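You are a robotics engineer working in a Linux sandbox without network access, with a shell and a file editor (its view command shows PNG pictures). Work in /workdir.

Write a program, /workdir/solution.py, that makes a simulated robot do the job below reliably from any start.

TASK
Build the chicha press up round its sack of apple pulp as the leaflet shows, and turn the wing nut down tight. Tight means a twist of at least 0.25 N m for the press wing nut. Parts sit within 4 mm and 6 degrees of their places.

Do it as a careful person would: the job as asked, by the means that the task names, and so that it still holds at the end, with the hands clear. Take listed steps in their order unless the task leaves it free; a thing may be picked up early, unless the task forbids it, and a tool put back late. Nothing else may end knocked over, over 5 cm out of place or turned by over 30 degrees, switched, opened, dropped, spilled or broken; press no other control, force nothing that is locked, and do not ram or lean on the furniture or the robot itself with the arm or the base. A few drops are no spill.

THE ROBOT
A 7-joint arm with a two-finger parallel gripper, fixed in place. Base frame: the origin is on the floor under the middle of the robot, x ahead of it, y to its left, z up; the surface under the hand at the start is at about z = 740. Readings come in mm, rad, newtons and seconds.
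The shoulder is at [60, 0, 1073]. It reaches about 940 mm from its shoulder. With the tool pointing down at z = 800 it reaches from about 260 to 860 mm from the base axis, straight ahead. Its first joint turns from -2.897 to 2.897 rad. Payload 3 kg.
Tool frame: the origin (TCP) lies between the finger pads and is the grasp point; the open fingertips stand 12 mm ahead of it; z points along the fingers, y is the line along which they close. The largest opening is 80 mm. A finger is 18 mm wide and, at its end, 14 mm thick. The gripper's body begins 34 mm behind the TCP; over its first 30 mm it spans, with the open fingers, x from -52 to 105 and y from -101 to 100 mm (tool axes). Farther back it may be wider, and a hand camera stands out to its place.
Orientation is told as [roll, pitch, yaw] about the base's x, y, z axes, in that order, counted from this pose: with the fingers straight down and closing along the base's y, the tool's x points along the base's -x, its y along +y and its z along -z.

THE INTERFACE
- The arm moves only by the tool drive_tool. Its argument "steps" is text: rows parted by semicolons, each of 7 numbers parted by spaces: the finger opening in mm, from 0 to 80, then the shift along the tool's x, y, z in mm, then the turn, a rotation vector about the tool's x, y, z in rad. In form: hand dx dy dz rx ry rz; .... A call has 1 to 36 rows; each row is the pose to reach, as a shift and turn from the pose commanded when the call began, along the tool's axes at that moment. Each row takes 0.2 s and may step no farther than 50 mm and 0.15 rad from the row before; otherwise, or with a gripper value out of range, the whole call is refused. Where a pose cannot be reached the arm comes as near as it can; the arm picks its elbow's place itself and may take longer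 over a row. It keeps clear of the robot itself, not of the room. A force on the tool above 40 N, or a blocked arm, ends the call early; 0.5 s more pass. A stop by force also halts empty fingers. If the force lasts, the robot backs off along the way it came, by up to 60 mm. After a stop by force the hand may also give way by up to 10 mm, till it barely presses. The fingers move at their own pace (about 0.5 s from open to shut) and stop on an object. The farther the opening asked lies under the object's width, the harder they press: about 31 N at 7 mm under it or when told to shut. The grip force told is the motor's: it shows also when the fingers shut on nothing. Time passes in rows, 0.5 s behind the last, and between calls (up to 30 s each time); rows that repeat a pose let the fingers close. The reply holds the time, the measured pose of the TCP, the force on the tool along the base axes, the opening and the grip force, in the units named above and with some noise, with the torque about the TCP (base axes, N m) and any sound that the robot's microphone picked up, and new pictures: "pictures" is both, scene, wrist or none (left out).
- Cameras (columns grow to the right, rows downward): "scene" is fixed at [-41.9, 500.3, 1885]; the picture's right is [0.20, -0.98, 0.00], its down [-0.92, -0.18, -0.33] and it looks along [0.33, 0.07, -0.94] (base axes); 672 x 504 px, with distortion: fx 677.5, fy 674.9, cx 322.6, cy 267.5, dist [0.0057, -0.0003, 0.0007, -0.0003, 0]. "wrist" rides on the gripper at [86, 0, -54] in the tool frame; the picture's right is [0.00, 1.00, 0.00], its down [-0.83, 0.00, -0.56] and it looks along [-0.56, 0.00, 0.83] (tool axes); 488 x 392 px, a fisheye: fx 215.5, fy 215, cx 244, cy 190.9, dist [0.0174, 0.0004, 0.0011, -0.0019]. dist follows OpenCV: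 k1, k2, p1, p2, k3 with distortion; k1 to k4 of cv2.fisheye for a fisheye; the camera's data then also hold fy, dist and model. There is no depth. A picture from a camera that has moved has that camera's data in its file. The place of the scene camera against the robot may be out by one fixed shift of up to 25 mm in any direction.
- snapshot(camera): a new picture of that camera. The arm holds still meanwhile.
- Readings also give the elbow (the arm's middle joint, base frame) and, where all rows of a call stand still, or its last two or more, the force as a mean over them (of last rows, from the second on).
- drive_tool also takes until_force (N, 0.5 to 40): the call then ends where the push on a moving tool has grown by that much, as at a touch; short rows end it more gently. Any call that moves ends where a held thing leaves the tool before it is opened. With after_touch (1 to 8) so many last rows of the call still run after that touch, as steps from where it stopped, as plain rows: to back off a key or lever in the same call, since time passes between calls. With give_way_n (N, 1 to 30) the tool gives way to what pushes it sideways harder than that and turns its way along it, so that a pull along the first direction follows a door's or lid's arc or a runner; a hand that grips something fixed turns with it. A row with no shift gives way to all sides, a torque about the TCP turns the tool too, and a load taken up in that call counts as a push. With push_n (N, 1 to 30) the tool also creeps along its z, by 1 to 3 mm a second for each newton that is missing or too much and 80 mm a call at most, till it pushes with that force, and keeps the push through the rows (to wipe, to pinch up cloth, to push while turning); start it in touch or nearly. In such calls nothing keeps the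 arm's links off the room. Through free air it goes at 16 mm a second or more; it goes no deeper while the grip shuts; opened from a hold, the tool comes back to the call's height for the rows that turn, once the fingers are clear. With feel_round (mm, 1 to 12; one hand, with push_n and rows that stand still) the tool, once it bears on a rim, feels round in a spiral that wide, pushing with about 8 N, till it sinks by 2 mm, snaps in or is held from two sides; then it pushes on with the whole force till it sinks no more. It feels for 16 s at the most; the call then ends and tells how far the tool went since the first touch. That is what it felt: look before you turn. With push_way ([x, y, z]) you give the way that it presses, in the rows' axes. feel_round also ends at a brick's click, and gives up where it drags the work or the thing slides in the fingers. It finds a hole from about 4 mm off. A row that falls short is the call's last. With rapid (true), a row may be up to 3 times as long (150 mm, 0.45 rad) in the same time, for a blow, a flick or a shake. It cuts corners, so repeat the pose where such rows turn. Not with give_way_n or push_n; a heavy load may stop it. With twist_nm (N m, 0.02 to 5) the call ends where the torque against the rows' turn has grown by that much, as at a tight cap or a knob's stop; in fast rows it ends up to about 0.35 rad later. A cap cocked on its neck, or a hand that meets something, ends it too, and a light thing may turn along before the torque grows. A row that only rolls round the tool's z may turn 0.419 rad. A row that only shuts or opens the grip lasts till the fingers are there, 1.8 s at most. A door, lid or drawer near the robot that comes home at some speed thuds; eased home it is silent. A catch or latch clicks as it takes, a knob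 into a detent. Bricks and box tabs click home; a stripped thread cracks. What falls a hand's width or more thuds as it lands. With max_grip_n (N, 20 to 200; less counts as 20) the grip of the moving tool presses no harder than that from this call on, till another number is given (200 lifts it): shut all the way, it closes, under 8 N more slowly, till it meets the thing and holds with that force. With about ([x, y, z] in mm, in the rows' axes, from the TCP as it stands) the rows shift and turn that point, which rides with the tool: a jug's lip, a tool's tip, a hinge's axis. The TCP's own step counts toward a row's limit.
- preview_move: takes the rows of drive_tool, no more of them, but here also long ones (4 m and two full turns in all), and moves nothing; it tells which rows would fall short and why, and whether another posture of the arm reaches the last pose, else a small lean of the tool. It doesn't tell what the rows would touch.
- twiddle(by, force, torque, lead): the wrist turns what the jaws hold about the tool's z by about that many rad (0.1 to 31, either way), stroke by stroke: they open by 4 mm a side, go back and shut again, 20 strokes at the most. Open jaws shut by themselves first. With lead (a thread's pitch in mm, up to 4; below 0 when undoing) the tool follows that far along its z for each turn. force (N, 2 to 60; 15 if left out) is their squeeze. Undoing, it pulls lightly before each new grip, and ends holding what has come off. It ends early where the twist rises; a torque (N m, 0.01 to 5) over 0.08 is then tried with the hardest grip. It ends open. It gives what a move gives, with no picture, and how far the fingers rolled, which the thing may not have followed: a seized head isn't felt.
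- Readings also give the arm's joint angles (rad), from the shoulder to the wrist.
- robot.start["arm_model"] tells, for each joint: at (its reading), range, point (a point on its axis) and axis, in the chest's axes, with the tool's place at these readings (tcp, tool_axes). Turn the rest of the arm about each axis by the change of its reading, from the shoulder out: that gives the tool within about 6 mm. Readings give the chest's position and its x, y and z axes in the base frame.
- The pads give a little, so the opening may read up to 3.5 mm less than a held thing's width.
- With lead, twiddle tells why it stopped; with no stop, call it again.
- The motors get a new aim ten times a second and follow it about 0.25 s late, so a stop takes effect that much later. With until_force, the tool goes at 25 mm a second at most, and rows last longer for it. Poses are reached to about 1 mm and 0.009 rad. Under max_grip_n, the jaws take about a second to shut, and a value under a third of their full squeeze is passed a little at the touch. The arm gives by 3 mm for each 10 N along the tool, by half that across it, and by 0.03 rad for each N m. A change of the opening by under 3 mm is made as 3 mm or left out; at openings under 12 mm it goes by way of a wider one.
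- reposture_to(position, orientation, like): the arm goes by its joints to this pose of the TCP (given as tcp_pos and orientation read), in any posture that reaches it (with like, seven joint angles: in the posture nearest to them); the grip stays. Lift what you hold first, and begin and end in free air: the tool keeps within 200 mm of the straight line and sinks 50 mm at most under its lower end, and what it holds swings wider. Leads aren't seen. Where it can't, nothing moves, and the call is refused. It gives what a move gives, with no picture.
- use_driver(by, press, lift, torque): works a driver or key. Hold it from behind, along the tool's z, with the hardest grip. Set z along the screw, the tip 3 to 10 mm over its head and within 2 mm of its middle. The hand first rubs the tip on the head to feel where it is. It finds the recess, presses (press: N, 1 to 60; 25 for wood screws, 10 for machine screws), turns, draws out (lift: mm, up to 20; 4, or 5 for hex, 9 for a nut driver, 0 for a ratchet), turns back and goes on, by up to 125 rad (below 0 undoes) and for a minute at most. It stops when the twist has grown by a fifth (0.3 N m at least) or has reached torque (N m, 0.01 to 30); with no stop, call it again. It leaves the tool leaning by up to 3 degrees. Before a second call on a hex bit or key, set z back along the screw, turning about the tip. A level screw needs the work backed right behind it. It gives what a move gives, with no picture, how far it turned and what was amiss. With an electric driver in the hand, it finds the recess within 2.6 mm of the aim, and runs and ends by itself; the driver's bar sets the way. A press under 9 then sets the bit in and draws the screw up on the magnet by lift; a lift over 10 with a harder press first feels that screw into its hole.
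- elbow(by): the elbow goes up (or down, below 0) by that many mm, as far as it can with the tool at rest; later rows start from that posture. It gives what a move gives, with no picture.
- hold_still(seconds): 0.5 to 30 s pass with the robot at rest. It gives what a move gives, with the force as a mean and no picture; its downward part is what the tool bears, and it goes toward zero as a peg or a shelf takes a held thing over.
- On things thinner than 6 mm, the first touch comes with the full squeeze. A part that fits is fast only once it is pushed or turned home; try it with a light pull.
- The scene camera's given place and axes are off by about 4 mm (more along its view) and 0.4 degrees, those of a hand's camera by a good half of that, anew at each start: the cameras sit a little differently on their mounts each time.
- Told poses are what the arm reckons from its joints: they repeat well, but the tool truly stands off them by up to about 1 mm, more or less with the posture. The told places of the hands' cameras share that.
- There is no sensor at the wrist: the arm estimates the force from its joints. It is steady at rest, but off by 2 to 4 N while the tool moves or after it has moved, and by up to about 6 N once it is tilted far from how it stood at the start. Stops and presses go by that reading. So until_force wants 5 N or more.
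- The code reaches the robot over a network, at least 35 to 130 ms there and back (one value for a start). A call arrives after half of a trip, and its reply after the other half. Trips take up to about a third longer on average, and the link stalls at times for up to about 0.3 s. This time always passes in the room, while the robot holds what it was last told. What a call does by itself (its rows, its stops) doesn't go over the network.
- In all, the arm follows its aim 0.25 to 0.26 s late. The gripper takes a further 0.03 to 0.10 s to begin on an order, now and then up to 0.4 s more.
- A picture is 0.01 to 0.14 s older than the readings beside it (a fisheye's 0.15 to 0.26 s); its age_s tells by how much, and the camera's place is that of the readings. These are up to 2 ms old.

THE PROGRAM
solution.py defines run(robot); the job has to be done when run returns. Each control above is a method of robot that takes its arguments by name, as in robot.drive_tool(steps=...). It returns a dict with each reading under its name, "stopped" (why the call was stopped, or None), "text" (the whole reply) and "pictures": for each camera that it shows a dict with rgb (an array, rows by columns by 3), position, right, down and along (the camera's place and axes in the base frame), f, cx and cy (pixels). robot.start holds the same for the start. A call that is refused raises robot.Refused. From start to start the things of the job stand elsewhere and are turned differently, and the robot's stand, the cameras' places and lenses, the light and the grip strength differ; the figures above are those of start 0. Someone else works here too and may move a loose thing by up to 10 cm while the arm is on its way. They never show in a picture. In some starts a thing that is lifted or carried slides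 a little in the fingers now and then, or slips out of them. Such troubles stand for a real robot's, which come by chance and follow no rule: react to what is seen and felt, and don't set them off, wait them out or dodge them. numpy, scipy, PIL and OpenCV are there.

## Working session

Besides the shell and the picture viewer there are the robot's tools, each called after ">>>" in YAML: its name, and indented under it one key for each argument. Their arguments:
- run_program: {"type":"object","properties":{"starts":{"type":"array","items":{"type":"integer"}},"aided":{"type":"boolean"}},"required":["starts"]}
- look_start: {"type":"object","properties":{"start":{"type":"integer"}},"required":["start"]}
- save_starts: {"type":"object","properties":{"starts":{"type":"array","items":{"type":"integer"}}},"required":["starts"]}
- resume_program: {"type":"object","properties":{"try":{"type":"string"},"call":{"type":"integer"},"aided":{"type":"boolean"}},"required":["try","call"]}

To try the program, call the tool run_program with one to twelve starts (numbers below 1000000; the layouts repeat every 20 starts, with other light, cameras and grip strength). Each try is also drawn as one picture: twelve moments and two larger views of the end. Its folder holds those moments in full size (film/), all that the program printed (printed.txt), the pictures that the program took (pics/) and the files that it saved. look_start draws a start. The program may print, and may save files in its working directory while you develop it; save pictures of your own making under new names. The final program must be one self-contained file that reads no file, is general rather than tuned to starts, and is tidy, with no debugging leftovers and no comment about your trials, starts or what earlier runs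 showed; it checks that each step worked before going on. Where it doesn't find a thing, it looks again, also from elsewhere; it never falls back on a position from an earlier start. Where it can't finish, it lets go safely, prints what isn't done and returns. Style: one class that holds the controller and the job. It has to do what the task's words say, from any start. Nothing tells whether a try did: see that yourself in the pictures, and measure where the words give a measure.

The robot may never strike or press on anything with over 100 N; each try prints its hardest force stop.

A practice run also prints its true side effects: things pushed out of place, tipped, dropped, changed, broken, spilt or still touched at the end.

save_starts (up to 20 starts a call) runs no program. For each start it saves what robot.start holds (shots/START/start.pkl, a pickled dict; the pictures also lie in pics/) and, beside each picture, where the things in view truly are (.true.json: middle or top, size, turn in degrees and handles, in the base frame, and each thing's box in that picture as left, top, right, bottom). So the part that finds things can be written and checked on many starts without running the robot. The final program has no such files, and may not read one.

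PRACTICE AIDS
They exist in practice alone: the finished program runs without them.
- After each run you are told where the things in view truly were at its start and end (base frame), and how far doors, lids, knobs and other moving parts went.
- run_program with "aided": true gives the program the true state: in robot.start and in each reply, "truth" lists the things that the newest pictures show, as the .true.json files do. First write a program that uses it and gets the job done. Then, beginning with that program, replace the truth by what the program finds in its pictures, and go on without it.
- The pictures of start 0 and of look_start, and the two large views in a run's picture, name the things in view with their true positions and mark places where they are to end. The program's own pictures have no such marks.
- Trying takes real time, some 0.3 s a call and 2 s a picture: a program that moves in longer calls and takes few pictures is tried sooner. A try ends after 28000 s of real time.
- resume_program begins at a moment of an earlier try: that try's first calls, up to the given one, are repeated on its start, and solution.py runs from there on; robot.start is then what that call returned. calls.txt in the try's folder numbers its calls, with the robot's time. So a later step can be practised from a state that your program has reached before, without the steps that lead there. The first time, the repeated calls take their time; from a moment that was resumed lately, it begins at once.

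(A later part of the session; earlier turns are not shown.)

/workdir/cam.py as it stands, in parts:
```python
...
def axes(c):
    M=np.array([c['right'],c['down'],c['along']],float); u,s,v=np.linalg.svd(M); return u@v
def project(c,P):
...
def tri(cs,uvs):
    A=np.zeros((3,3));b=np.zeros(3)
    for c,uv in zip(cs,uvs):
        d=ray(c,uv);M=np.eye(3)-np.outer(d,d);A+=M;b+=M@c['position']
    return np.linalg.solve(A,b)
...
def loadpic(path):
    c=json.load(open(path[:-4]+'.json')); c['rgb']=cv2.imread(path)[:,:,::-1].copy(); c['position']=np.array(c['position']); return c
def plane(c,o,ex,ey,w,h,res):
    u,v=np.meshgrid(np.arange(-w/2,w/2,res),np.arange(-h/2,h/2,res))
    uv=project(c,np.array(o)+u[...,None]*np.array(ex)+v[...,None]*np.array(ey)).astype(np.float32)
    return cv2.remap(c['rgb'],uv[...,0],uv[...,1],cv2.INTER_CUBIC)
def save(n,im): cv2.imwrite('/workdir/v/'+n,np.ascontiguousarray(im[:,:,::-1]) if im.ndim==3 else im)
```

>>> run_program:
  starts: [13,17]

```text
start 13: the program ran to its end; ended at 37 s after 41 calls; force stops 0; side effects: none; picture: runs/006_start13/film.png
truly, at the start (base frame, mm): oak stave middle [701.0, 191.0, 797.0], turned 136.0 degrees; oak stave middle [360.0, -112.0, 809.0], turned -53.0 degrees; oak stave middle [383.0, 102.0, 753.0], turned 69.0 degrees; oak stave middle [319.0, 301.0, 797.0], turned 16.0 degrees; oak stave middle [497.0, -225.0, 745.0], turned -177.0 degrees; oak stave middle [298.0, -41.0, 797.0], turned 39.0 degrees; oak stave middle [460.0, 350.0, 797.0], turned 26.0 degrees; oak stave middle [640.0, 18.0, 797.0], turned -103.0 degrees; oak stave middle [588.0, 79.0, 797.0], turned -68.0 degrees; oak stave middle [694.0, -43.0, 797.0], turned 76.0 degrees; iron hoop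 middle [617.0, -439.0, 749.0], turned 84.0 degrees; half plate middle [350.0, 53.0, 755.0], turned 58.0 degrees; press block middle [652.0, -124.0, 762.0], turned -135.0 degrees; half plate middle [449.0, -410.0, 755.0], turned -36.0 degrees; press block middle [561.0, -236.0, 762.0], turned -31.0 degrees; thrust washer middle [369.0, -129.0, 746.0], turned -48.0 degrees
truly, at the end (base frame, mm): oak stave middle [701.0, 191.0, 797.0], turned 136.0 degrees; oak stave middle [383.0, 102.0, 753.0], turned 69.0 degrees; oak stave middle [319.0, 301.0, 797.0], turned 16.0 degrees; oak stave middle [497.0, -225.0, 745.0], turned -177.0 degrees; oak stave middle [298.0, -41.0, 797.0], turned 39.0 degrees; oak stave middle [460.0, 350.0, 797.0], turned 26.0 degrees; oak stave middle [640.0, 18.0, 797.0], turned -103.0 degrees; oak stave middle [588.0, 79.0, 797.0], turned -68.0 degrees; oak stave middle [694.0, -43.0, 797.0], turned 76.0 degrees; iron hoop middle [617.0, -439.0, 749.0], turned 84.0 degrees; half plate middle [350.0, 53.0, 755.0], turned 58.0 degrees; press block middle [652.0, -124.0, 762.0], turned -135.0 degrees; half plate middle [449.0, -410.0, 755.0], turned -36.0 degrees; press block middle [561.0, -236.0, 762.0], turned -31.0 degrees; press wing nut middle [390.0, -253.0, 754.0], turned -70.0 degrees; leaflet middle [897.0, 122.0, 873.0], turned -92.0 degrees
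.5, -0.9] None t 11.3 g 80.2 0.1 [-0.187, 0.632, 0.241, 1.712, -0.326, 0.44, 0.258]
go [803.  123.  918.9] err [-0.5 -0.8 -0.4] [0.003 0.006 0.001] F [0.3, 0.0, -0.1] None t 12.8 g 80.2 0.0 [-0.04, 0.66, 0.232, 1.653, -0.393, 0.492, 0.431]
go [803.  222.  918.9] err [-0.3  0.5  0.1] [ 0.    -0.002  0.   ] F [0.3, -0.6, -0.7] None t 14.4 g 80.2 0.0 [0.141, 0.724, 0.192, 1.525, -0.428, 0.564, 0.586]
go [803.  320.  918.9] err [-0.  -0.1 -0.4] [-0.002  0.002  0.   ] F [-0.2, -0.6, -1.3] None t 16.0 g 80.2 0.1 [0.302, 0.846, 0.171, 1.302, -0.436, 0.688, 0.688]
go [767.2 270.  853.6] err [ 0.2 -0.4  0.1] [ 0.    -0.     0.004] F [-0.5, 0.5, -0.1] None t 17.4 g 80.2 0.0 [0.182, 0.897, 0.26, 1.311, -0.288, 0.902, 0.511]
go [767.2  75.  853.6] err [-0.4  0.   0.4] [ 0.    -0.     0.004] F [-0.6, 0.0, 0.5] None t 19.4 g 80.2 0.1 [-0.122, 0.745, 0.272, 1.59, -0.271, 0.771, 0.26]
go [767.2  90.  853.6] err [ 0.3 -0.1  0.1] [-0.    -0.    -0.007] F [0.0, -0.6, -0.6] None t 20.4 g 80.2 0.0 [-0.096, 0.752, 0.269, 1.578, -0.272, 0.777, 0.29]
go [909.3 320.  987.2] err [-52.6 -83.4 -49.4] [ 0.002  0.039 -0.002] F [-0.4, -1.4, -0.5] None t 22.6 g 80.2 0.0 [0.239, 1.25, 0.22, 0.449, -0.255, 1.325, 0.344]
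go [909.3 222.  987.2] err [-52.6  14.5 -48. ] [ 0.002  0.039 -0.002] F [-0.3, -0.7, -0.9] None t 23.4 g 80.2 0.1 [0.239, 1.244, 0.22, 0.454, -0.253, 1.323, 0.344]
go [909.3 123.  987.2] err [-46.1  93.6 -40.1] [ 0.     0.03  -0.002] F [-0.6, 0.9, -0.5] None t 24.2 g 79.8 0.1 [0.215, 1.23, 0.215, 0.463, -0.25, 1.321, 0.319]
go [909.3  25.  987.2] err [-22.4  86.1 -18. ] [0.004 0.013 0.001] F [-0.6, -0.2, -0.3] None t 26.4 g 80.2 0.0 [0.087, 1.192, 0.18, 0.478, -0.192, 1.316, 0.173]
go [862.6  25.  922.7] err [-0.1 -0.1  1.3] [-0.009 -0.     0.002] F [-0.4, 0.1, 2.3] None t 28.2 g 79.8 0.0 [-0.182, 0.932, 0.349, 1.112, -0.349, 0.976, 0.18]
go [862.6 123.  922.7] err [ 1.  -1.7 -0.9] [ 0.003 -0.001 -0.002] F [-0.6, -0.4, -0.6] None t 30.4 g 80.2 0.0 [-0.037, 0.981, 0.335, 1.023, -0.353, 1.011, 0.298]
go [862.6 222.  922.7] err [-0.2 -0.2 -0.4] [ 0.002 -0.001 -0.002] F [-0.6, -0.1, -0.2] None t 32.5 g 80.2 0.0 [0.147, 1.126, 0.309, 0.745, -0.354, 1.136, 0.387]
go [862.6 320.  922.7] err [ -0.5 -70.8   1.1] [ 0.003 -0.003 -0.001] F [0.8, 0.2, -1.6] None t 33.6 g 80.2 0.1 [0.244, 1.269, 0.25, 0.463, -0.302, 1.255, 0.372]
go [831.1  80.  846.7] err [-0.3  0.5  0. ] [-0.002 -0.     0.002] F [0.1, 0.0, -0.2] None t 36.5 g 80.2 0.0 [-0.051, 1.031, 0.26, 1.065, -0.255, 1.073, 0.206]

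start 17: the program ran to its end; ended at 95 s after 74 calls; force stops 1, the hardest at 40 N; side effects: none; picture: runs/006_start17/film.png
truly, at the start (base frame, mm): oak stave middle [614.0, 589.0, 797.0], turned 133.0 degrees; oak stave middle [713.0, 433.0, 797.0], turned -136.0 degrees; oak stave middle [453.0, 132.0, 797.0], turned -133.0 degrees; oak stave middle [422.0, 244.0, 797.0], turned -12.0 degrees; oak stave middle [670.0, 595.0, 797.0], turned 113.0 degrees; oak stave middle [719.0, 323.0, 797.0], turned 76.0 degrees; oak stave middle [475.0, 328.0, 797.0], turned -74.0 degrees; oak stave middle [708.0, 532.0, 797.0], turned -31.0 degrees; oak stave middle [371.0, 480.0, 797.0], turned 67.0 degrees; oak stave middle [733.0, 256.0, 797.0], turned -11.0 degrees; iron hoop middle [682.0, -218.0, 749.0], turned 20.0 degrees; half plate middle [432.0, 16.0, 755.0], turned 21.0 degrees; press block middle [704.0, 134.0, 762.0], turned 127.0 degrees; half plate middle [381.0, -256.0, 755.0], turned 118.0 degrees; press block middle [740.0, -40.0, 762.0], turned -40.0 degrees; thrust washer middle [377.0, 177.0, 746.0], turned -37.0 degrees
truly, at the end (base frame, mm): oak stave middle [614.0, 589.0, 797.0], turned 133.0 degrees; oak stave middle [713.0, 433.0, 797.0], turned -136.0 degrees; oak stave middle [453.0, 132.0, 797.0], turned -133.0 degrees; oak stave middle [422.0, 244.0, 797.0], turned -12.0 degrees; oak stave middle [670.0, 595.0, 797.0], turned 113.0 degrees; oak stave middle [719.0, 323.0, 797.0], turned 76.0 degrees; oak stave middle [475.0, 328.0, 797.0], turned -74.0 degrees; oak stave middle [708.0, 532.0, 797.0], turned -31.0 degrees; oak stave middle [371.0, 480.0, 797.0], turned 67.0 degrees; oak stave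 middle [733.0, 256.0, 797.0], turned -11.0 degrees; iron hoop middle [682.0, -218.0, 749.0], turned 20.0 degrees; half plate middle [432.0, 16.0, 755.0], turned 21.0 degrees; press block middle [704.0, 134.0, 762.0], turned 127.0 degrees; half plate middle [440.0, -184.0, 755.0], turned 122.0 degrees; press block middle [740.0, -40.0, 762.0], turned -40.0 degrees; thrust washer middle [377.0, 177.0, 746.0], turned -37.0 degrees
6] F [1.4, -0.8, -0.1] None t 71.2 g 80.0 0.0 [-0.021, -0.36, -0.646, 2.909, -0.408, 0.564, -2.342]
go [ 341.3 -179.7  816. ] err [-0.2  0.4  0.3] [ 0.002 -0.004 -0.008] F [0.2, -0.2, 0.4] None t 72.7 g 80.0 0.1 [0.209, 0.054, -0.721, 2.916, 0.206, 0.187, -2.756]
go [ 377.9 -250.1  810.2] err [ 0.7  0.1 -0.2] [ 0.003 -0.001  0.004] F [0.2, 0.9, -0.3] None t 74.2 g 80.0 0.1 [0.0, 0.237, -0.567, 2.679, 0.466, 0.291, -3.056]
go [ 378.6 -250.   900. ] err [0.3 0.8 0.5] [-0.004 -0.002 -0.001] F [0.6, -1.3, -1.0] None t 75.4 g 80.0 0.2 [0.103, -0.143, -0.801, 2.705, -0.199, 0.543, -2.573]
go [ 364.1 -265.2  900. ] err [ 0.1 -0.3  0.2] [ 0.003  0.008 -0.001] F [0.6, 1.3, -0.6] None t 78.4 g 80.0 0.1 [0.091, -0.173, -0.901, 2.745, 0.644, 0.48, -1.88]
go [ 364.1 -265.2  814.5] err [-0.1 -0.4 -0.7] [-0.003 -0.005  0.007] F [1.0, 0.5, 0.3] None t 79.7 g 80.0 0.1 [0.18, 0.312, -0.906, 2.62, 1.403, 0.66, -2.482]
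go [ 364.  -265.6  950. ] err [0.5 0.2 0.1] [-0.002  0.003 -0.005] F [0.1, 0.1, -2.8] None t 81.2 g 80.0 0.0 [-0.079, -0.353, -0.775, 2.758, 0.339, 0.559, -1.62]
go [463. 177. 950.] err [-0.7  0.4  1.5] [ 0.003 -0.002  0.   ] F [1.4, -1.0, -0.4] None t 84.1 g 80.0 0.1 [-0.058, -0.15, 0.48, 2.569, 0.11, 0.707, 0.333]
go [463. 177. 846.] err [ 0.1 -0.2 21. ] [-0.003  0.007  0.003] F [1.5, 0.7, 0.2] stopped in row 4: the force on the tool passed its limit at 40 N (the readings are from after the stop); the commanded pose is now the measured one t 85.5 g 80.0 0.0 [-0.073, 0.093, 0.471, 2.594, -0.094, 0.475, 0.476]
go [ 463.1  176.8 1050. ] err [-0.3  0.2 -0.2] [ 0.003 -0.002 -0.   ] F [0.7, 0.5, -1.3] None t 87.1 g 80.0 0.1 [-0.038, -0.326, 0.433, 2.447, 0.162, 1.004, 0.283]
go [ 580.   125.6 1050. ] err [ 0.8 -0.  -0.2] [-0.003 -0.005  0.001] F [-0.2, 0.4, -1.3] None t 90.1 g 80.0 0.1 [0.093, -0.031, 0.03, 2.199, 0.525, 0.983, -1.749]
go [580.  125.6 905.9] err [-1.  -0.2  0.1] [ 0.004 -0.    -0.002] F [-0.7, -0.1, -0.8] None t 91.6 g 80.0 0.0 [0.096, 0.209, 0.059, 2.288, 0.691, 0.696, -1.965]
go [ 579.   125.4 1050. ] err [0.4 0.7 0.1] [-0.004  0.002 -0.001] F [0.6, 1.3, -1.6] None t 93.1 g 80.0 0.1 [0.084, -0.033, 0.037, 2.201, 0.529, 0.988, -1.747]
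go [ 580.   183.4 1050. ] err [0.2 0.4 0.5] [0.003 0.004 0.001] F [-0.9, -0.1, -1.4] None t 94.2 g 80.0 0.0 [0.12, 0.003, 0.066, 2.189, 0.752, 0.977, -1.827]
go [580.  183.4 988.8] err [-0.2 -0.1 -0.4] [-0.002 -0.002  0.001] F [0.4, -0.6, -0.9] None t 95.3 g 80.0 0.1 [0.127, 0.091, 0.079, 2.238, 0.819, 0.86, -1.934]
```

```bash
cd /workdir; python3 -c "
from cam import *
fs=sorted(glob.glob('runs/006_start13/pics/*wrist.png'))
cs=[loadpic(f) for f in fs][1:]
pl=lambda y,s: np.array([745+s*.5,y,740+s*.866])
T=[pl(y,225) for y in [320,222,123,25]]+[pl(y,140) for y in [25,123,222,320]]+[pl(y,50) for y in [270,75,90]]
ims=[plane(c,t,(0,-1,0),(-.5,0,-.866),130,130,.34)[:380,:380] for c,t in zip(cs,T)]
ims.append(plane(cs[-1],pl(80,50),(0,-1,0),(-.5,0,-.866),130,130,.34)[:380,:380])
save('a.png',np.vstack([np.hstack(ims[0:4]),np.hstack(ims[4:8][::-1]),np.hstack(ims[8:12])]))
"
```

```text
(no output)
```

View /workdir/v/a.png

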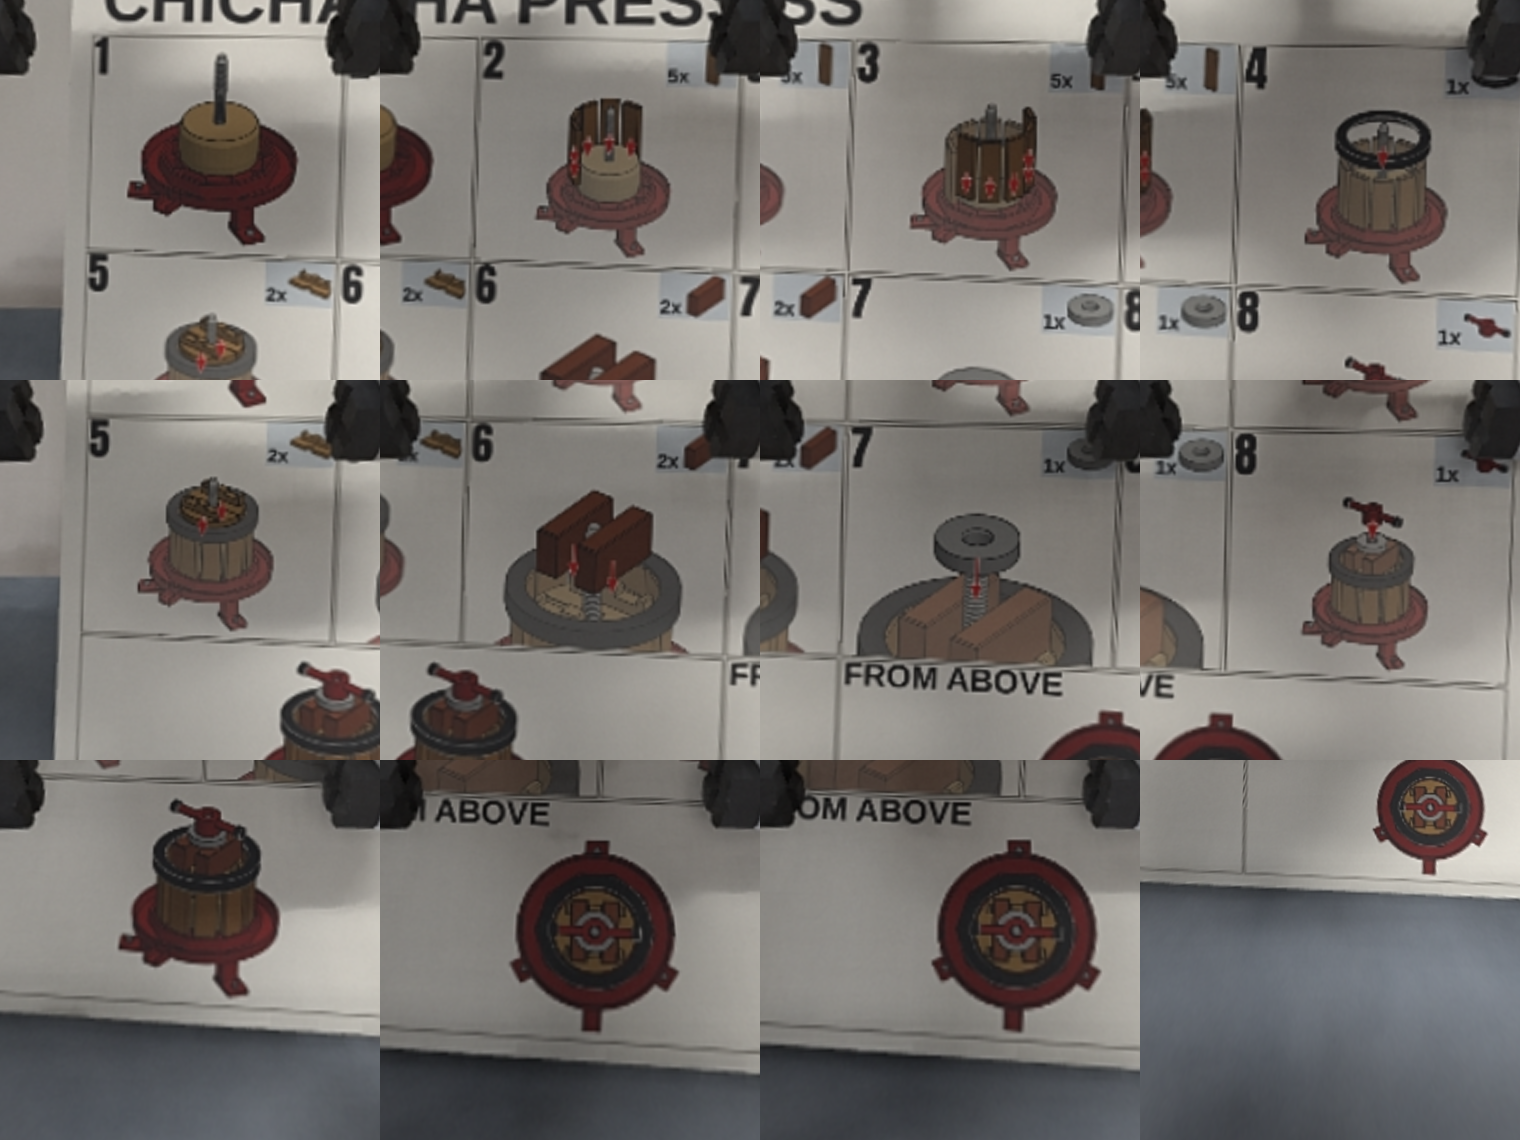

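```bash
cd /workdir; python3 -c "
from cam import *
fs=sorted(glob.glob('runs/006_start13/pics/*wrist.png'))
cs=[loadpic(f) for f in fs][1:]
pl=lambda y,s: np.array([745+s*.5,y,740+s*.866])
def br(im): return np.clip((im/255.)**.7*330,0,255).astype(np.uint8)
f=lambda c,t,w=70: br(plane(c,t,(0,-1,0),(-.5,0,-.866),w,w,w/500)[:500,:500])
ims=[f(cs[1],pl(209,230)),f(cs[2],pl(110,228)),f(cs[9],pl(67,55),70),f(cs[6],pl(213,137)),f(cs[7],pl(313,142),60),f(cs[8],pl(266,66),75)]
save('a.png',np.vstack([np.hstack(ims[0:3]),np.hstack(ims[3:6])]))
fs=sorted(glob.glob('runs/006_start17/pics/*wrist.png'))
cs=[loadpic(f) for f in fs][1:]
print(len(cs))
ims=[c['rgb'][:300,60:428] for c in cs]
ims+= [ims[0]*0]*(24-len(ims))
save('b.png',np.vstack([np.hstack(ims[k:k+4]) for k in range(0,24,4)]))
"
```

```text
23
```

View /workdir/v/a.png

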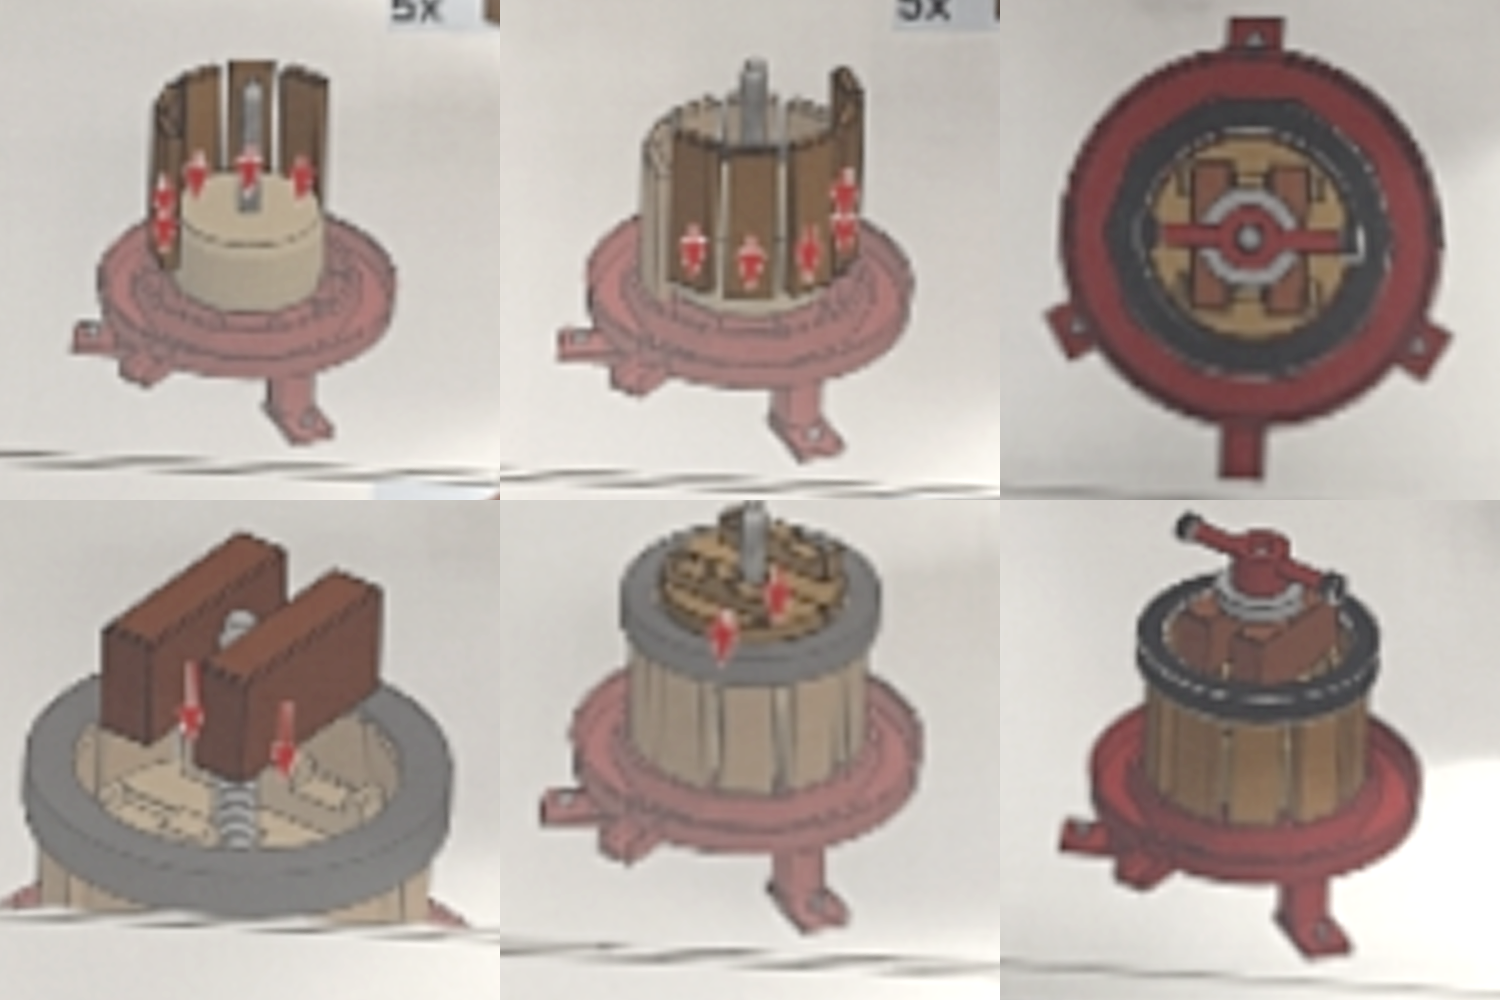

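View /workdir/v/b.png

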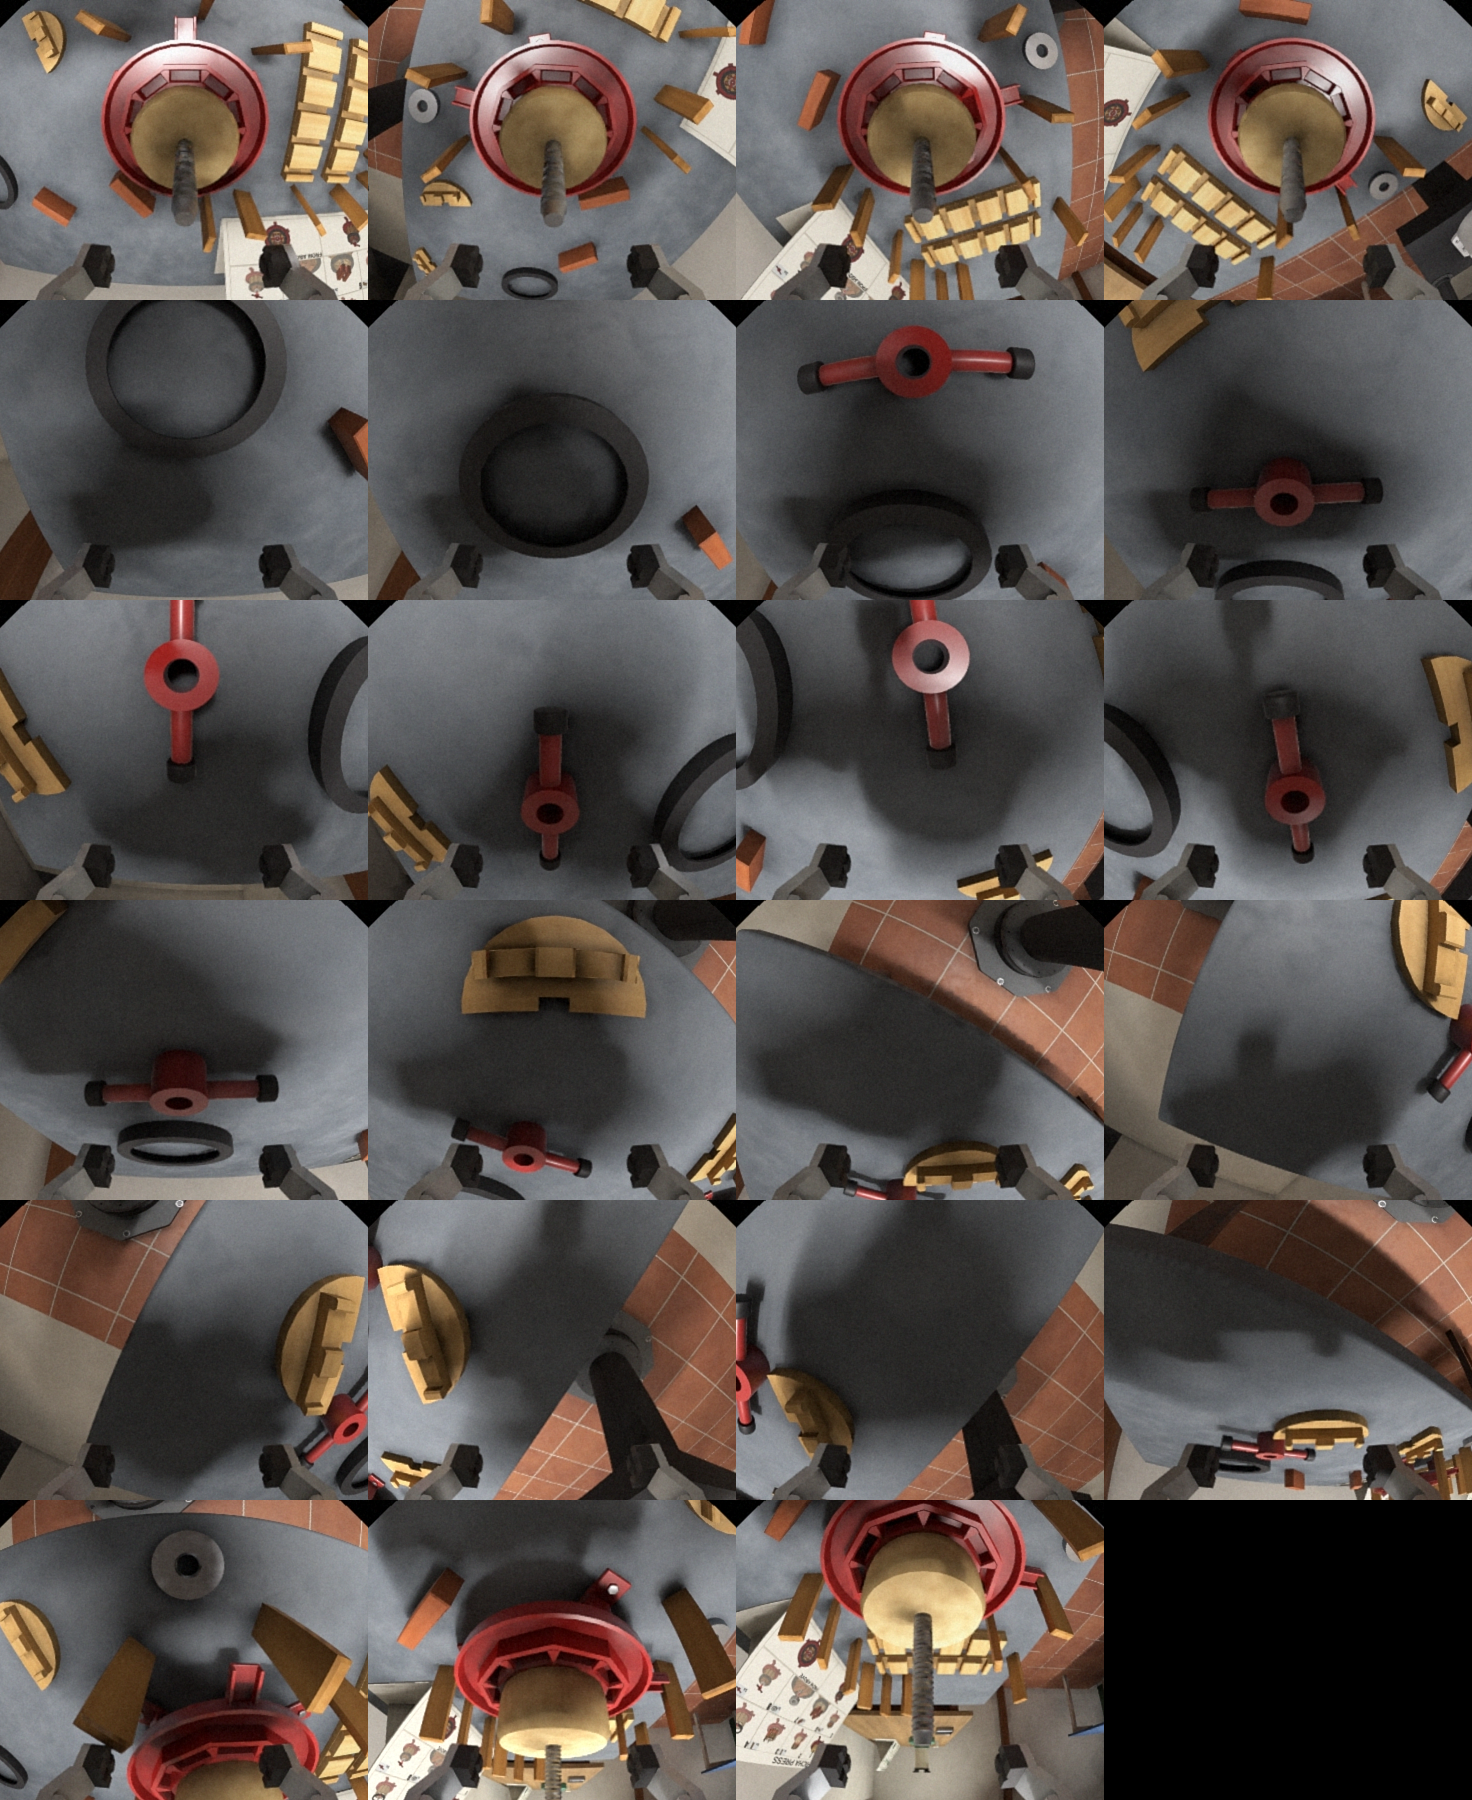

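```bash
cd /workdir; python3 -c "
from cam import *
fs=sorted(glob.glob('runs/006_start17/pics/*wrist.png'))
cs=[loadpic(f) for f in fs][1:]
def br(im): return np.clip((im/255.)**.7*290,0,255).astype(np.uint8)
def z(c,x,y,w=200,h=140): return br(cv2.resize(c['rgb'][y:y+h,x:x+w],None,fx=4,fy=4,interpolation=cv2.INTER_CUBIC))
save('a.png',np.vstack([np.hstack([z(cs[0],145,10),z(cs[3],145,20)]),np.hstack([z(cs[21],145,80),z(cs[22],145,0)])]))
"
```

```text
(no output)
```

View /workdir/v/a.png

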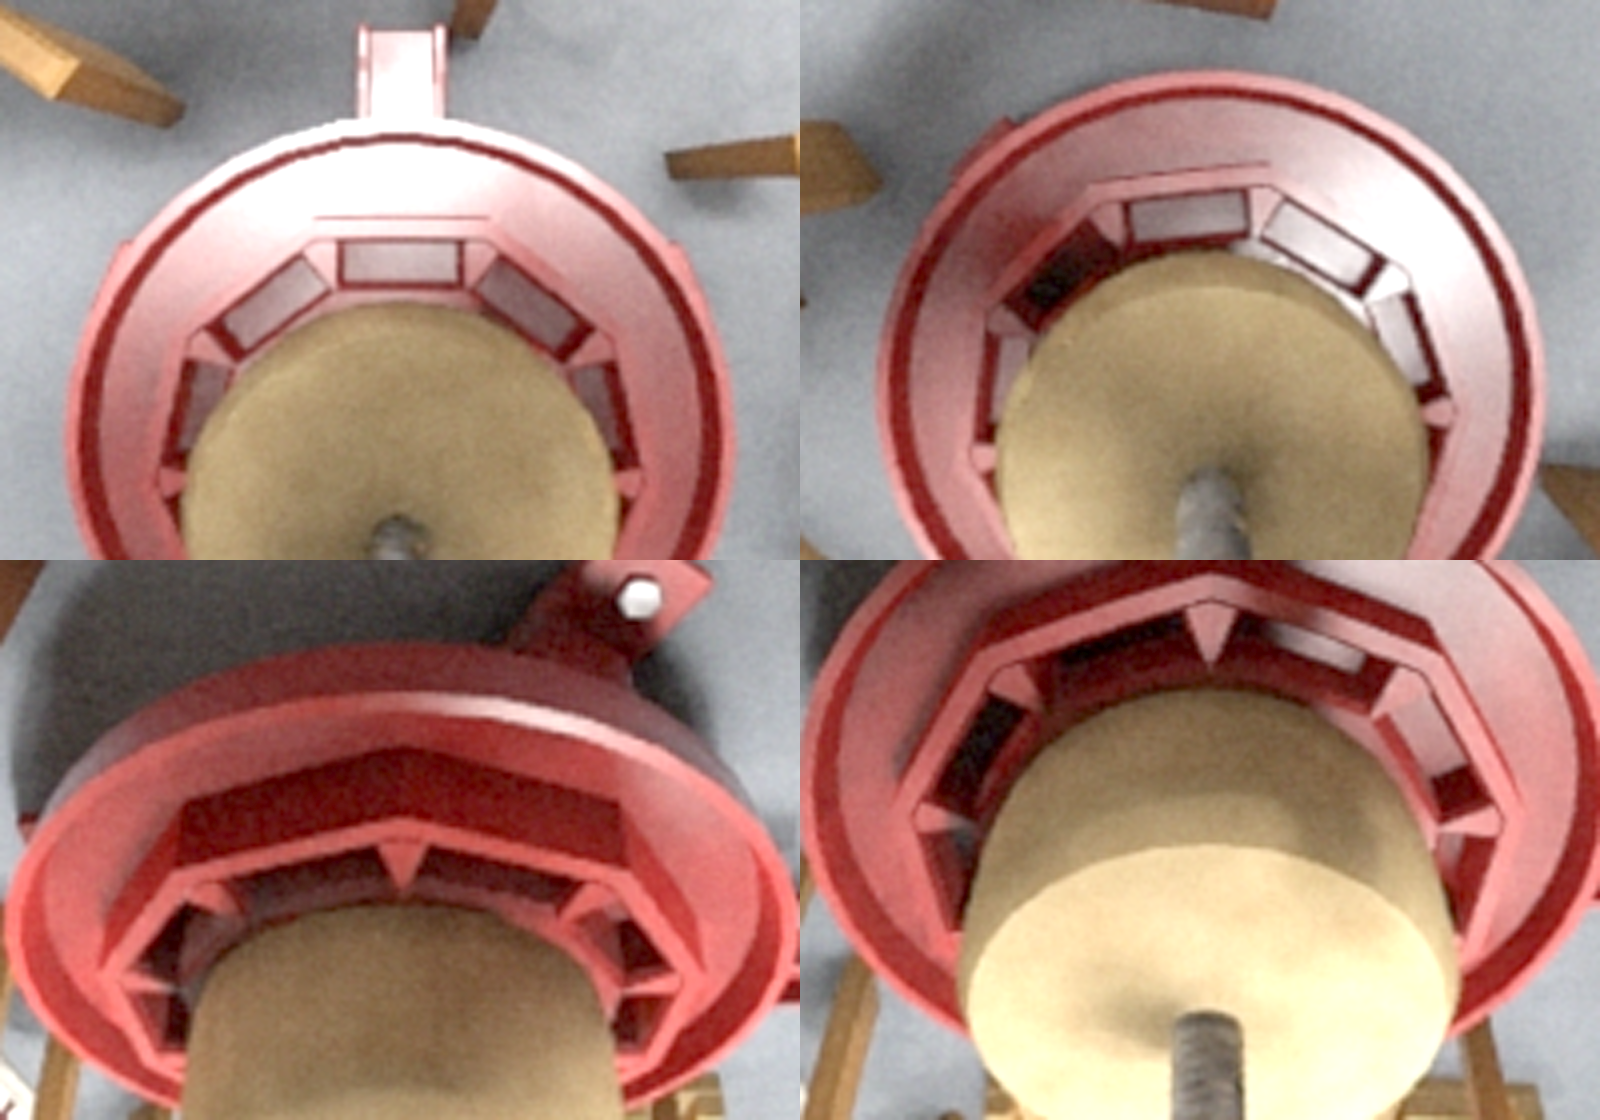

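```bash
cd /workdir; cat > meas.py <<'E'
from cam import *
from scipy.optimize import least_squares
np.set_printoptions(precision=2,suppress=True,linewidth=160)
R0=np.diag([-1.,1,-1])
def correct(c,k):
    """k: shift in camera axes (3), rotvec in camera axes (3)"""
    A=axes(c); d=dict(c); d['position']=np.array(c['position'])+k[:3]@A
    B=Rot.from_rotvec(k[3:]).as_matrix().T@A; d['right'],d['down'],d['along']=B; return d
def search(c,uv,n,r):
    s=np.arange(-r-1,r+1.01,.25); q=(uv[:,None]+s[None,:,None]*n[:,None]).astype(np.float32)
    t=np.stack([-n[:,1],n[:,0]],1)[:,None].astype(np.float32)
    im=c['rgb'].astype(np.float32)
    pr=sum(cv2.remap(im,(q+k*t)[...,0],(q+k*t)[...,1],cv2.INTER_CUBIC) for k in (-1,0,1))/3
    g=np.linalg.norm(pr[:,4:]-pr[:,:-4],axis=2); s=s[2:-2]
    pk=(g[:,1:-1]>=g[:,:-2])&(g[:,1:-1]>g[:,2:])
    sc=np.minimum(g[:,1:-1],40)*pk*np.exp(-.5*(s[1:-1]/r*1.5)**2)
    i=sc.argmax(1)+1; a=np.arange(len(i)); l,m,h=g[a,i-1],g[a,i],g[a,i+1]
    return s[i]+.25*.5*(l-h)/np.minimum(l-2*m+h,-1e-6), m*(sc.max(1)>0)
def fit(model,p0,cs,free,cal=np.zeros(6),fitcal=False,radii=(4,3,2,1.5,1.2),prior=None):
    p=dict(p0); cal=cal.copy()
    for r in radii:
        obs=[]
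        for c0 in cs:
            c=correct(c0,cal); P,T,vis=model(p,c['position'],True)
            uv=project(c,P); t=project(c,P+T*.5)-uv; t/=np.linalg.norm(t,axis=1,keepdims=True); n=np.stack([-t[:,1],t[:,0]],1)
            vis=vis&(np.hypot(uv[:,0]-244,uv[:,1]-191)<235)&(uv[:,1]>4)&(uv[:,1]<300)&~((uv[:,1]>238)&(abs(abs(uv[:,0]-244)-105)<45))
            d,g=search(c,uv,n,r); ok=vis&(g>7)
            obs.append((ok,(uv+d[:,None]*n)[ok],n[ok]))
        def res(x):
            q=dict(p); q.update(zip(free,x)); k=x[len(free):] if fitcal else cal; out=[]
            for c0,(ok,m,n) in zip(cs,obs):
                c=correct(c0,k); out.append(((project(c,model(q,c['position'],False)[0][ok])-m)*n).sum(1))
            out.append((x[:len(free)]-[p0[f] for f in free])*.02)
            if fitcal: out.append(k/[2,2,2,.005,.005,.005]*.3)
            return np.concatenate(out)
        x0=np.r_[[p[f] for f in free],cal if fitcal else []]
        s=least_squares(res,x0,loss='cauchy',f_scale=r/4,x_scale='jac',max_nfev=15)
        p.update(zip(free,s.x))
        if fitcal: cal=s.x[len(free):]
    print('n',len(s.fun),'med',np.median(abs(s.fun)),{k:round(float(p[k]),3 if k=='a' else 2) for k in free},cal[:3],cal[3:]*1000)
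    return p,cal
def overlay(c,P,box,k=4):
    x,y,w,h=box; im=cv2.resize(c['rgb'][y:y+h,x:x+w],None,fx=k,fy=k,interpolation=cv2.INTER_CUBIC)
    im=np.clip((im/255.)**.7*290,0,255).astype(np.uint8)
    for u,v in project(c,P): cv2.circle(im,(int(((u-x+.5)*k-.5)*8),int(((v-y+.5)*k-.5)*8)),8,(0,255,255),-1,cv2.LINE_AA,3)
    return im
def run(d): return [loadpic(f) for f in sorted(glob.glob(f'/workdir/runs/{d}/pics/*wrist.png'))][1:]
def circ(r,z,n=60):
    a=np.arange(n)*2*np.pi/n; return np.c_[r*np.cos(a),r*np.sin(a),a*0+z],np.c_[-np.sin(a),np.cos(a),a*0]
def seg(a,b,n=5):
    a,b=np.array(a,float),np.array(b,float); t=(np.arange(n)+1)/(n+1); return a+t[:,None]*(b-a),np.tile((b-a)/np.linalg.norm(b-a),(n,1))
def rz(a): return Rot.from_rotvec([0,0,a]).as_matrix()
def hit(o,P,inside,n=120):
    t=np.linspace(1.2,260,n*2); d=o-P; d=d/np.linalg.norm(d,axis=1,keepdims=True)
    return inside(P[:,None]+t[None,:,None]*d[:,None]).any(1)
E
cat > m1.py <<'E'
from meas import *
cs=run('006_start17'); c5=run('005_start17')
def Z(x,y,ox,oy): return ((x+.5)/4-.5+ox,(y+.5)/4-.5+oy)
for n,a,b in [('vertex',(400,258),(412,12)),('wedge tip',(403,330),(412,105)),('v2',(175,322),(172,95)),('v3',(635,318),(640,88))]:
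    P=tri([cs[21],cs[22]],[Z(*a,145,80),Z(*b,145,0)]); print(n,P,np.hypot(P[0]-580,P[1]-222))
def m(p,o,v):
    E=[circ(p['R1'],p['z1']),circ(p['Rs'],p['zs'],40)]
    P=np.vstack([e[0] for e in E]);T=np.vstack([e[1] for e in E]); c=np.array([p['x'],p['y'],0])
    vis=None
    if v:
        ins=lambda Q:((np.hypot(Q[...,0],Q[...,1])<p['Rs']-.3)&(Q[...,2]<p['zs']-.3))|((np.hypot(Q[...,0],Q[...,1])<10)&(Q[...,2]<961))
        vis=~hit(o-c,P,ins)
    return P+c,T,vis
V=cs[:4]+cs[21:23]+c5[:7]
p,cal=fit(m,dict(x=580,y=222,R1=110,z1=795,Rs=54,zs=858),V,['x','y','R1','z1','Rs','zs'],radii=(8,6,4,3))
p,cal=fit(m,p,V,['x','y','R1','z1','Rs','zs'],fitcal=True)
o=[]
for c,b in [(cs[0],(145,10,200,200)),(cs[21],(145,80,200,200))]:
    c=correct(c,cal);P,T,v=m(p,c['position'],True);o.append(overlay(c,P[v],b))
save('a.png',np.hstack(o))
E
python3 m1.py
```

```text
vertex [578.1  145.14 806.45] 76.88100878153156
wedge tip [577.65 166.77 806.86] 55.277733532448195
v2 [625.35 160.35 809.2 ] 76.53759315458102
v3 [531.56 157.21 810.57] 80.9005879650501
n 1163 med 0.5993337511577047 {'x': 579.74, 'y': 220.67, 'R1': 102.1, 'z1': 802.21, 'Rs': 54.25, 'zs': 860.4} [0. 0. 0.] [0. 0. 0.]
n 1079 med 0.4406702496789697 {'x': 579.91, 'y': 220.36, 'R1': 102.45, 'z1': 803.93, 'Rs': 54.0, 'zs': 862.37} [-0.42  2.02 -1.81] [ 0.85 -2.6   1.13]
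```

View /workdir/v/a.png

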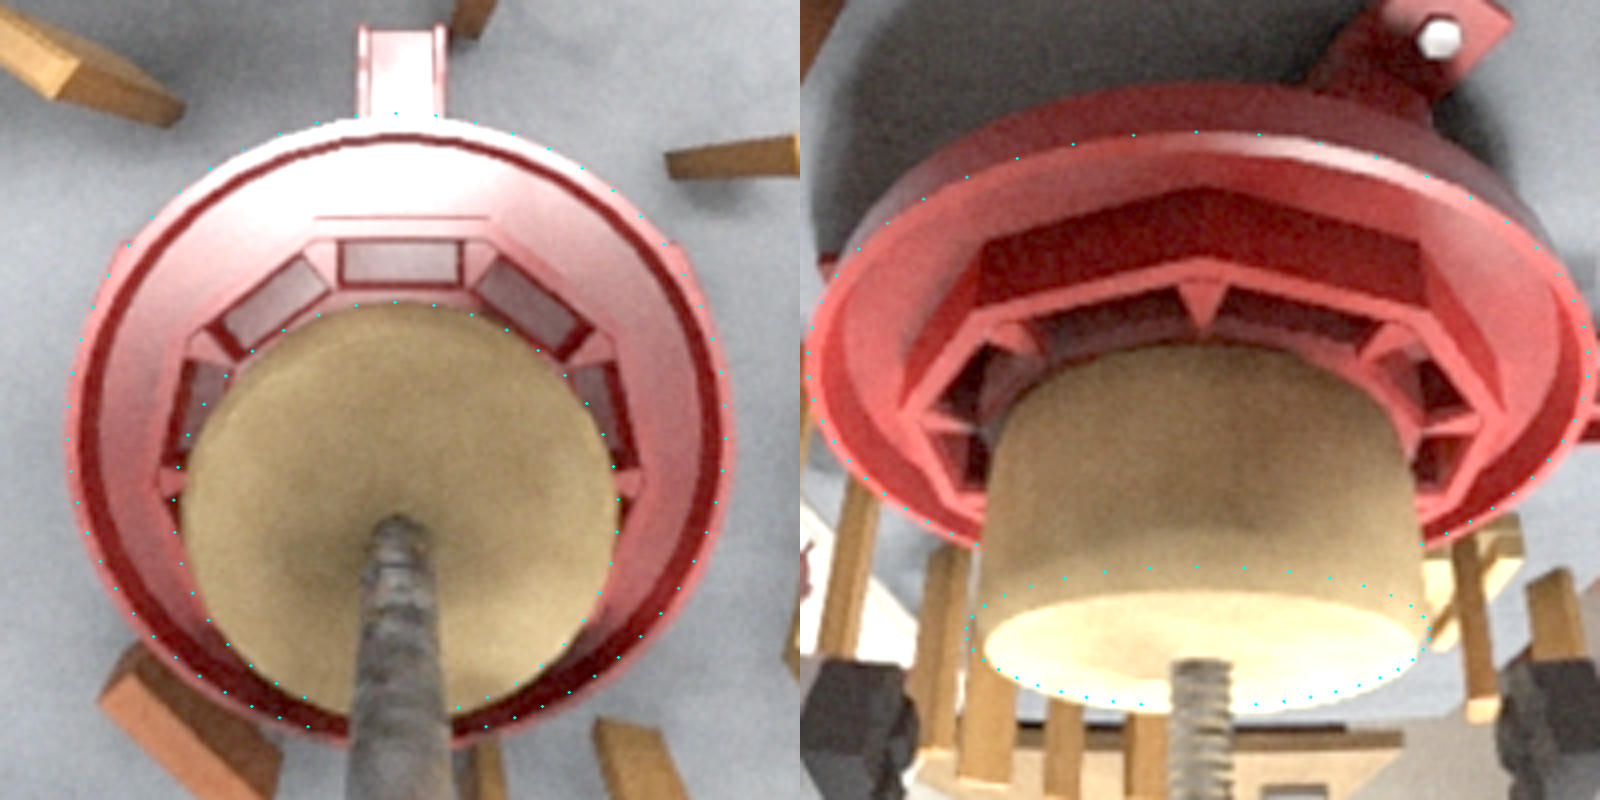

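```bash
cd /workdir; cat > m1.py <<'E'
from meas import *
cs=run('006_start17'); c5=run('005_start17')
t18=np.tan(np.pi/10)
def m(p,o,v):
    c=np.array([p['x'],p['y'],0]); Ra=rz(p['a']); ol=(o-c)@Ra
    E=[circ(p['R1'],p['z1']),circ(p['R2'],p['z1']),circ(p['R2'],p['z2']),circ(p['Rs'],p['zs'],40),circ(p['rp'],p['zp'],12)]
    for k in range(10):
        F=[seg([p[A],-p[A]*t18,p[z]],[p[A],p[A]*t18,p[z]]) for A,z in [('A1','z3'),('A1','z2')]]
        F.append(seg([p['A2'],-17,p['z3']],[p['A2'],17,p['z3']]))
        for a in ('ai','ao'): F.append(seg([p[a],-17,p['z4']],[p[a],17,p['z4']]))
        for s in (-1,1):
            F.append(seg([p['ai'],s*p['hw'],p['z4']],[p['ao'],s*p['hw'],p['z4']],2))
            F.append(seg([58,s*p['hm'],p['z3']],[70,s*p['hm'],p['z3']],2))
        E+=[(a@rz(k*np.pi/5).T,b@rz(k*np.pi/5).T) for a,b in F]
    u=np.array([-ol[1],ol[0],0]);u/=np.linalg.norm(u)
    for s in (-1,1): E.append(seg(s*u*(p['rp']+.05)+[0,0,875],s*u*(p['rp']+.05)+[0,0,955],10))
    P=np.vstack([e[0] for e in E]);T=np.vstack([e[1] for e in E])
    vis=None
    if v:
        def ins(Q):
            r=np.hypot(Q[...,0],Q[...,1]);z=Q[...,2]; an=(np.arctan2(Q[...,1],Q[...,0])+np.pi/10)%(np.pi/5)-np.pi/10; x,y=r*np.cos(an),r*np.sin(an)
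            return ((r<np.minimum(54.5,p['Rs']-.3+(p['zs']-z)*.6))&(z<p['zs']-.3))|((r<p['rp']-.3)&(z<p['zp']-.3))|((r<p['R1']-.2)&(r>p['R2']+.2)&(z<p['z1']-.2))|((x<p['A1']-.2)&(z<p['z3']-.2)&~((x<p['ao']+.7)&(x>p['ai']-.7)&(abs(y)<p['hw']+.7)))
        vis=~hit(ol,P,ins)
    return P@Ra.T+c,T@Ra.T,vis
V=cs[:4]+cs[21:23]
p=dict(x=579.9,y=220.4,a=np.pi-.01,R1=102.4,z1=804,R2=99,z2=793,Rs=50,zs=867,rp=8,zp=961,A1=76,z3=811,A2=71,ai=57,ao=70,z4=793,hw=17,hm=18)
cal=np.array([-.42,2.02,-1.81,.00085,-.0026,.00113])
if __name__=='__main__':
    p,cal=fit(m,p,V,list(p),cal,radii=(3,2,2))
    p,cal=fit(m,p,V+c5[:7],list(p),cal,fitcal=True,radii=(2,1.5,1.2,1.2))
    pickle.dump((p,cal),open('base.pkl','wb'))
    o=[]
    for c,b in [(cs[0],(145,10,200,140)),(cs[3],(145,20,200,140)),(cs[21],(145,80,200,140)),(cs[22],(145,0,200,140))]:
        c=correct(c,cal);P,T,v=m(p,c['position'],True);o.append(overlay(c,P[v],b))
    save('a.png',np.vstack([np.hstack(o[:2]),np.hstack(o[2:])]))
E
time python3 m1.py
```

```text
n 1980 med 0.7162628354362897 {'x': 579.82, 'y': 220.53, 'a': 3.125, 'R1': 101.9, 'z1': 805.84, 'R2': 99.61, 'z2': 789.66, 'Rs': 51.8, 'zs': 866.26, 'rp': 7.1, 'zp': 960.17, 'A1': 74.24, 'z3': 811.79, 'A2': 68.54, 'ai': 53.91, 'ao': 68.72, 'z4': 790.04, 'hw': 18.74, 'hm': 17.12} [-0.42  2.02 -1.81] [ 0.85 -2.6   1.13]
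n 4498 med 0.24554958080685385 {'x': 579.9, 'y': 220.19, 'a': 3.142, 'R1': 105.74, 'z1': 804.28, 'R2': 101.28, 'z2': 785.24, 'Rs': 54.11, 'zs': 860.39, 'rp': 7.8, 'zp': 958.98, 'A1': 76.37, 'z3': 810.15, 'A2': 71.15, 'ai': 56.23, 'ao': 71.3, 'z4': 781.4, 'hw': 19.58, 'hm': 17.67} [-1.44  0.6  -5.74] [ 0.4  -1.37 -2.06]
real	1m11.957s
user	1m20.855s
sys	0m0.328s
```

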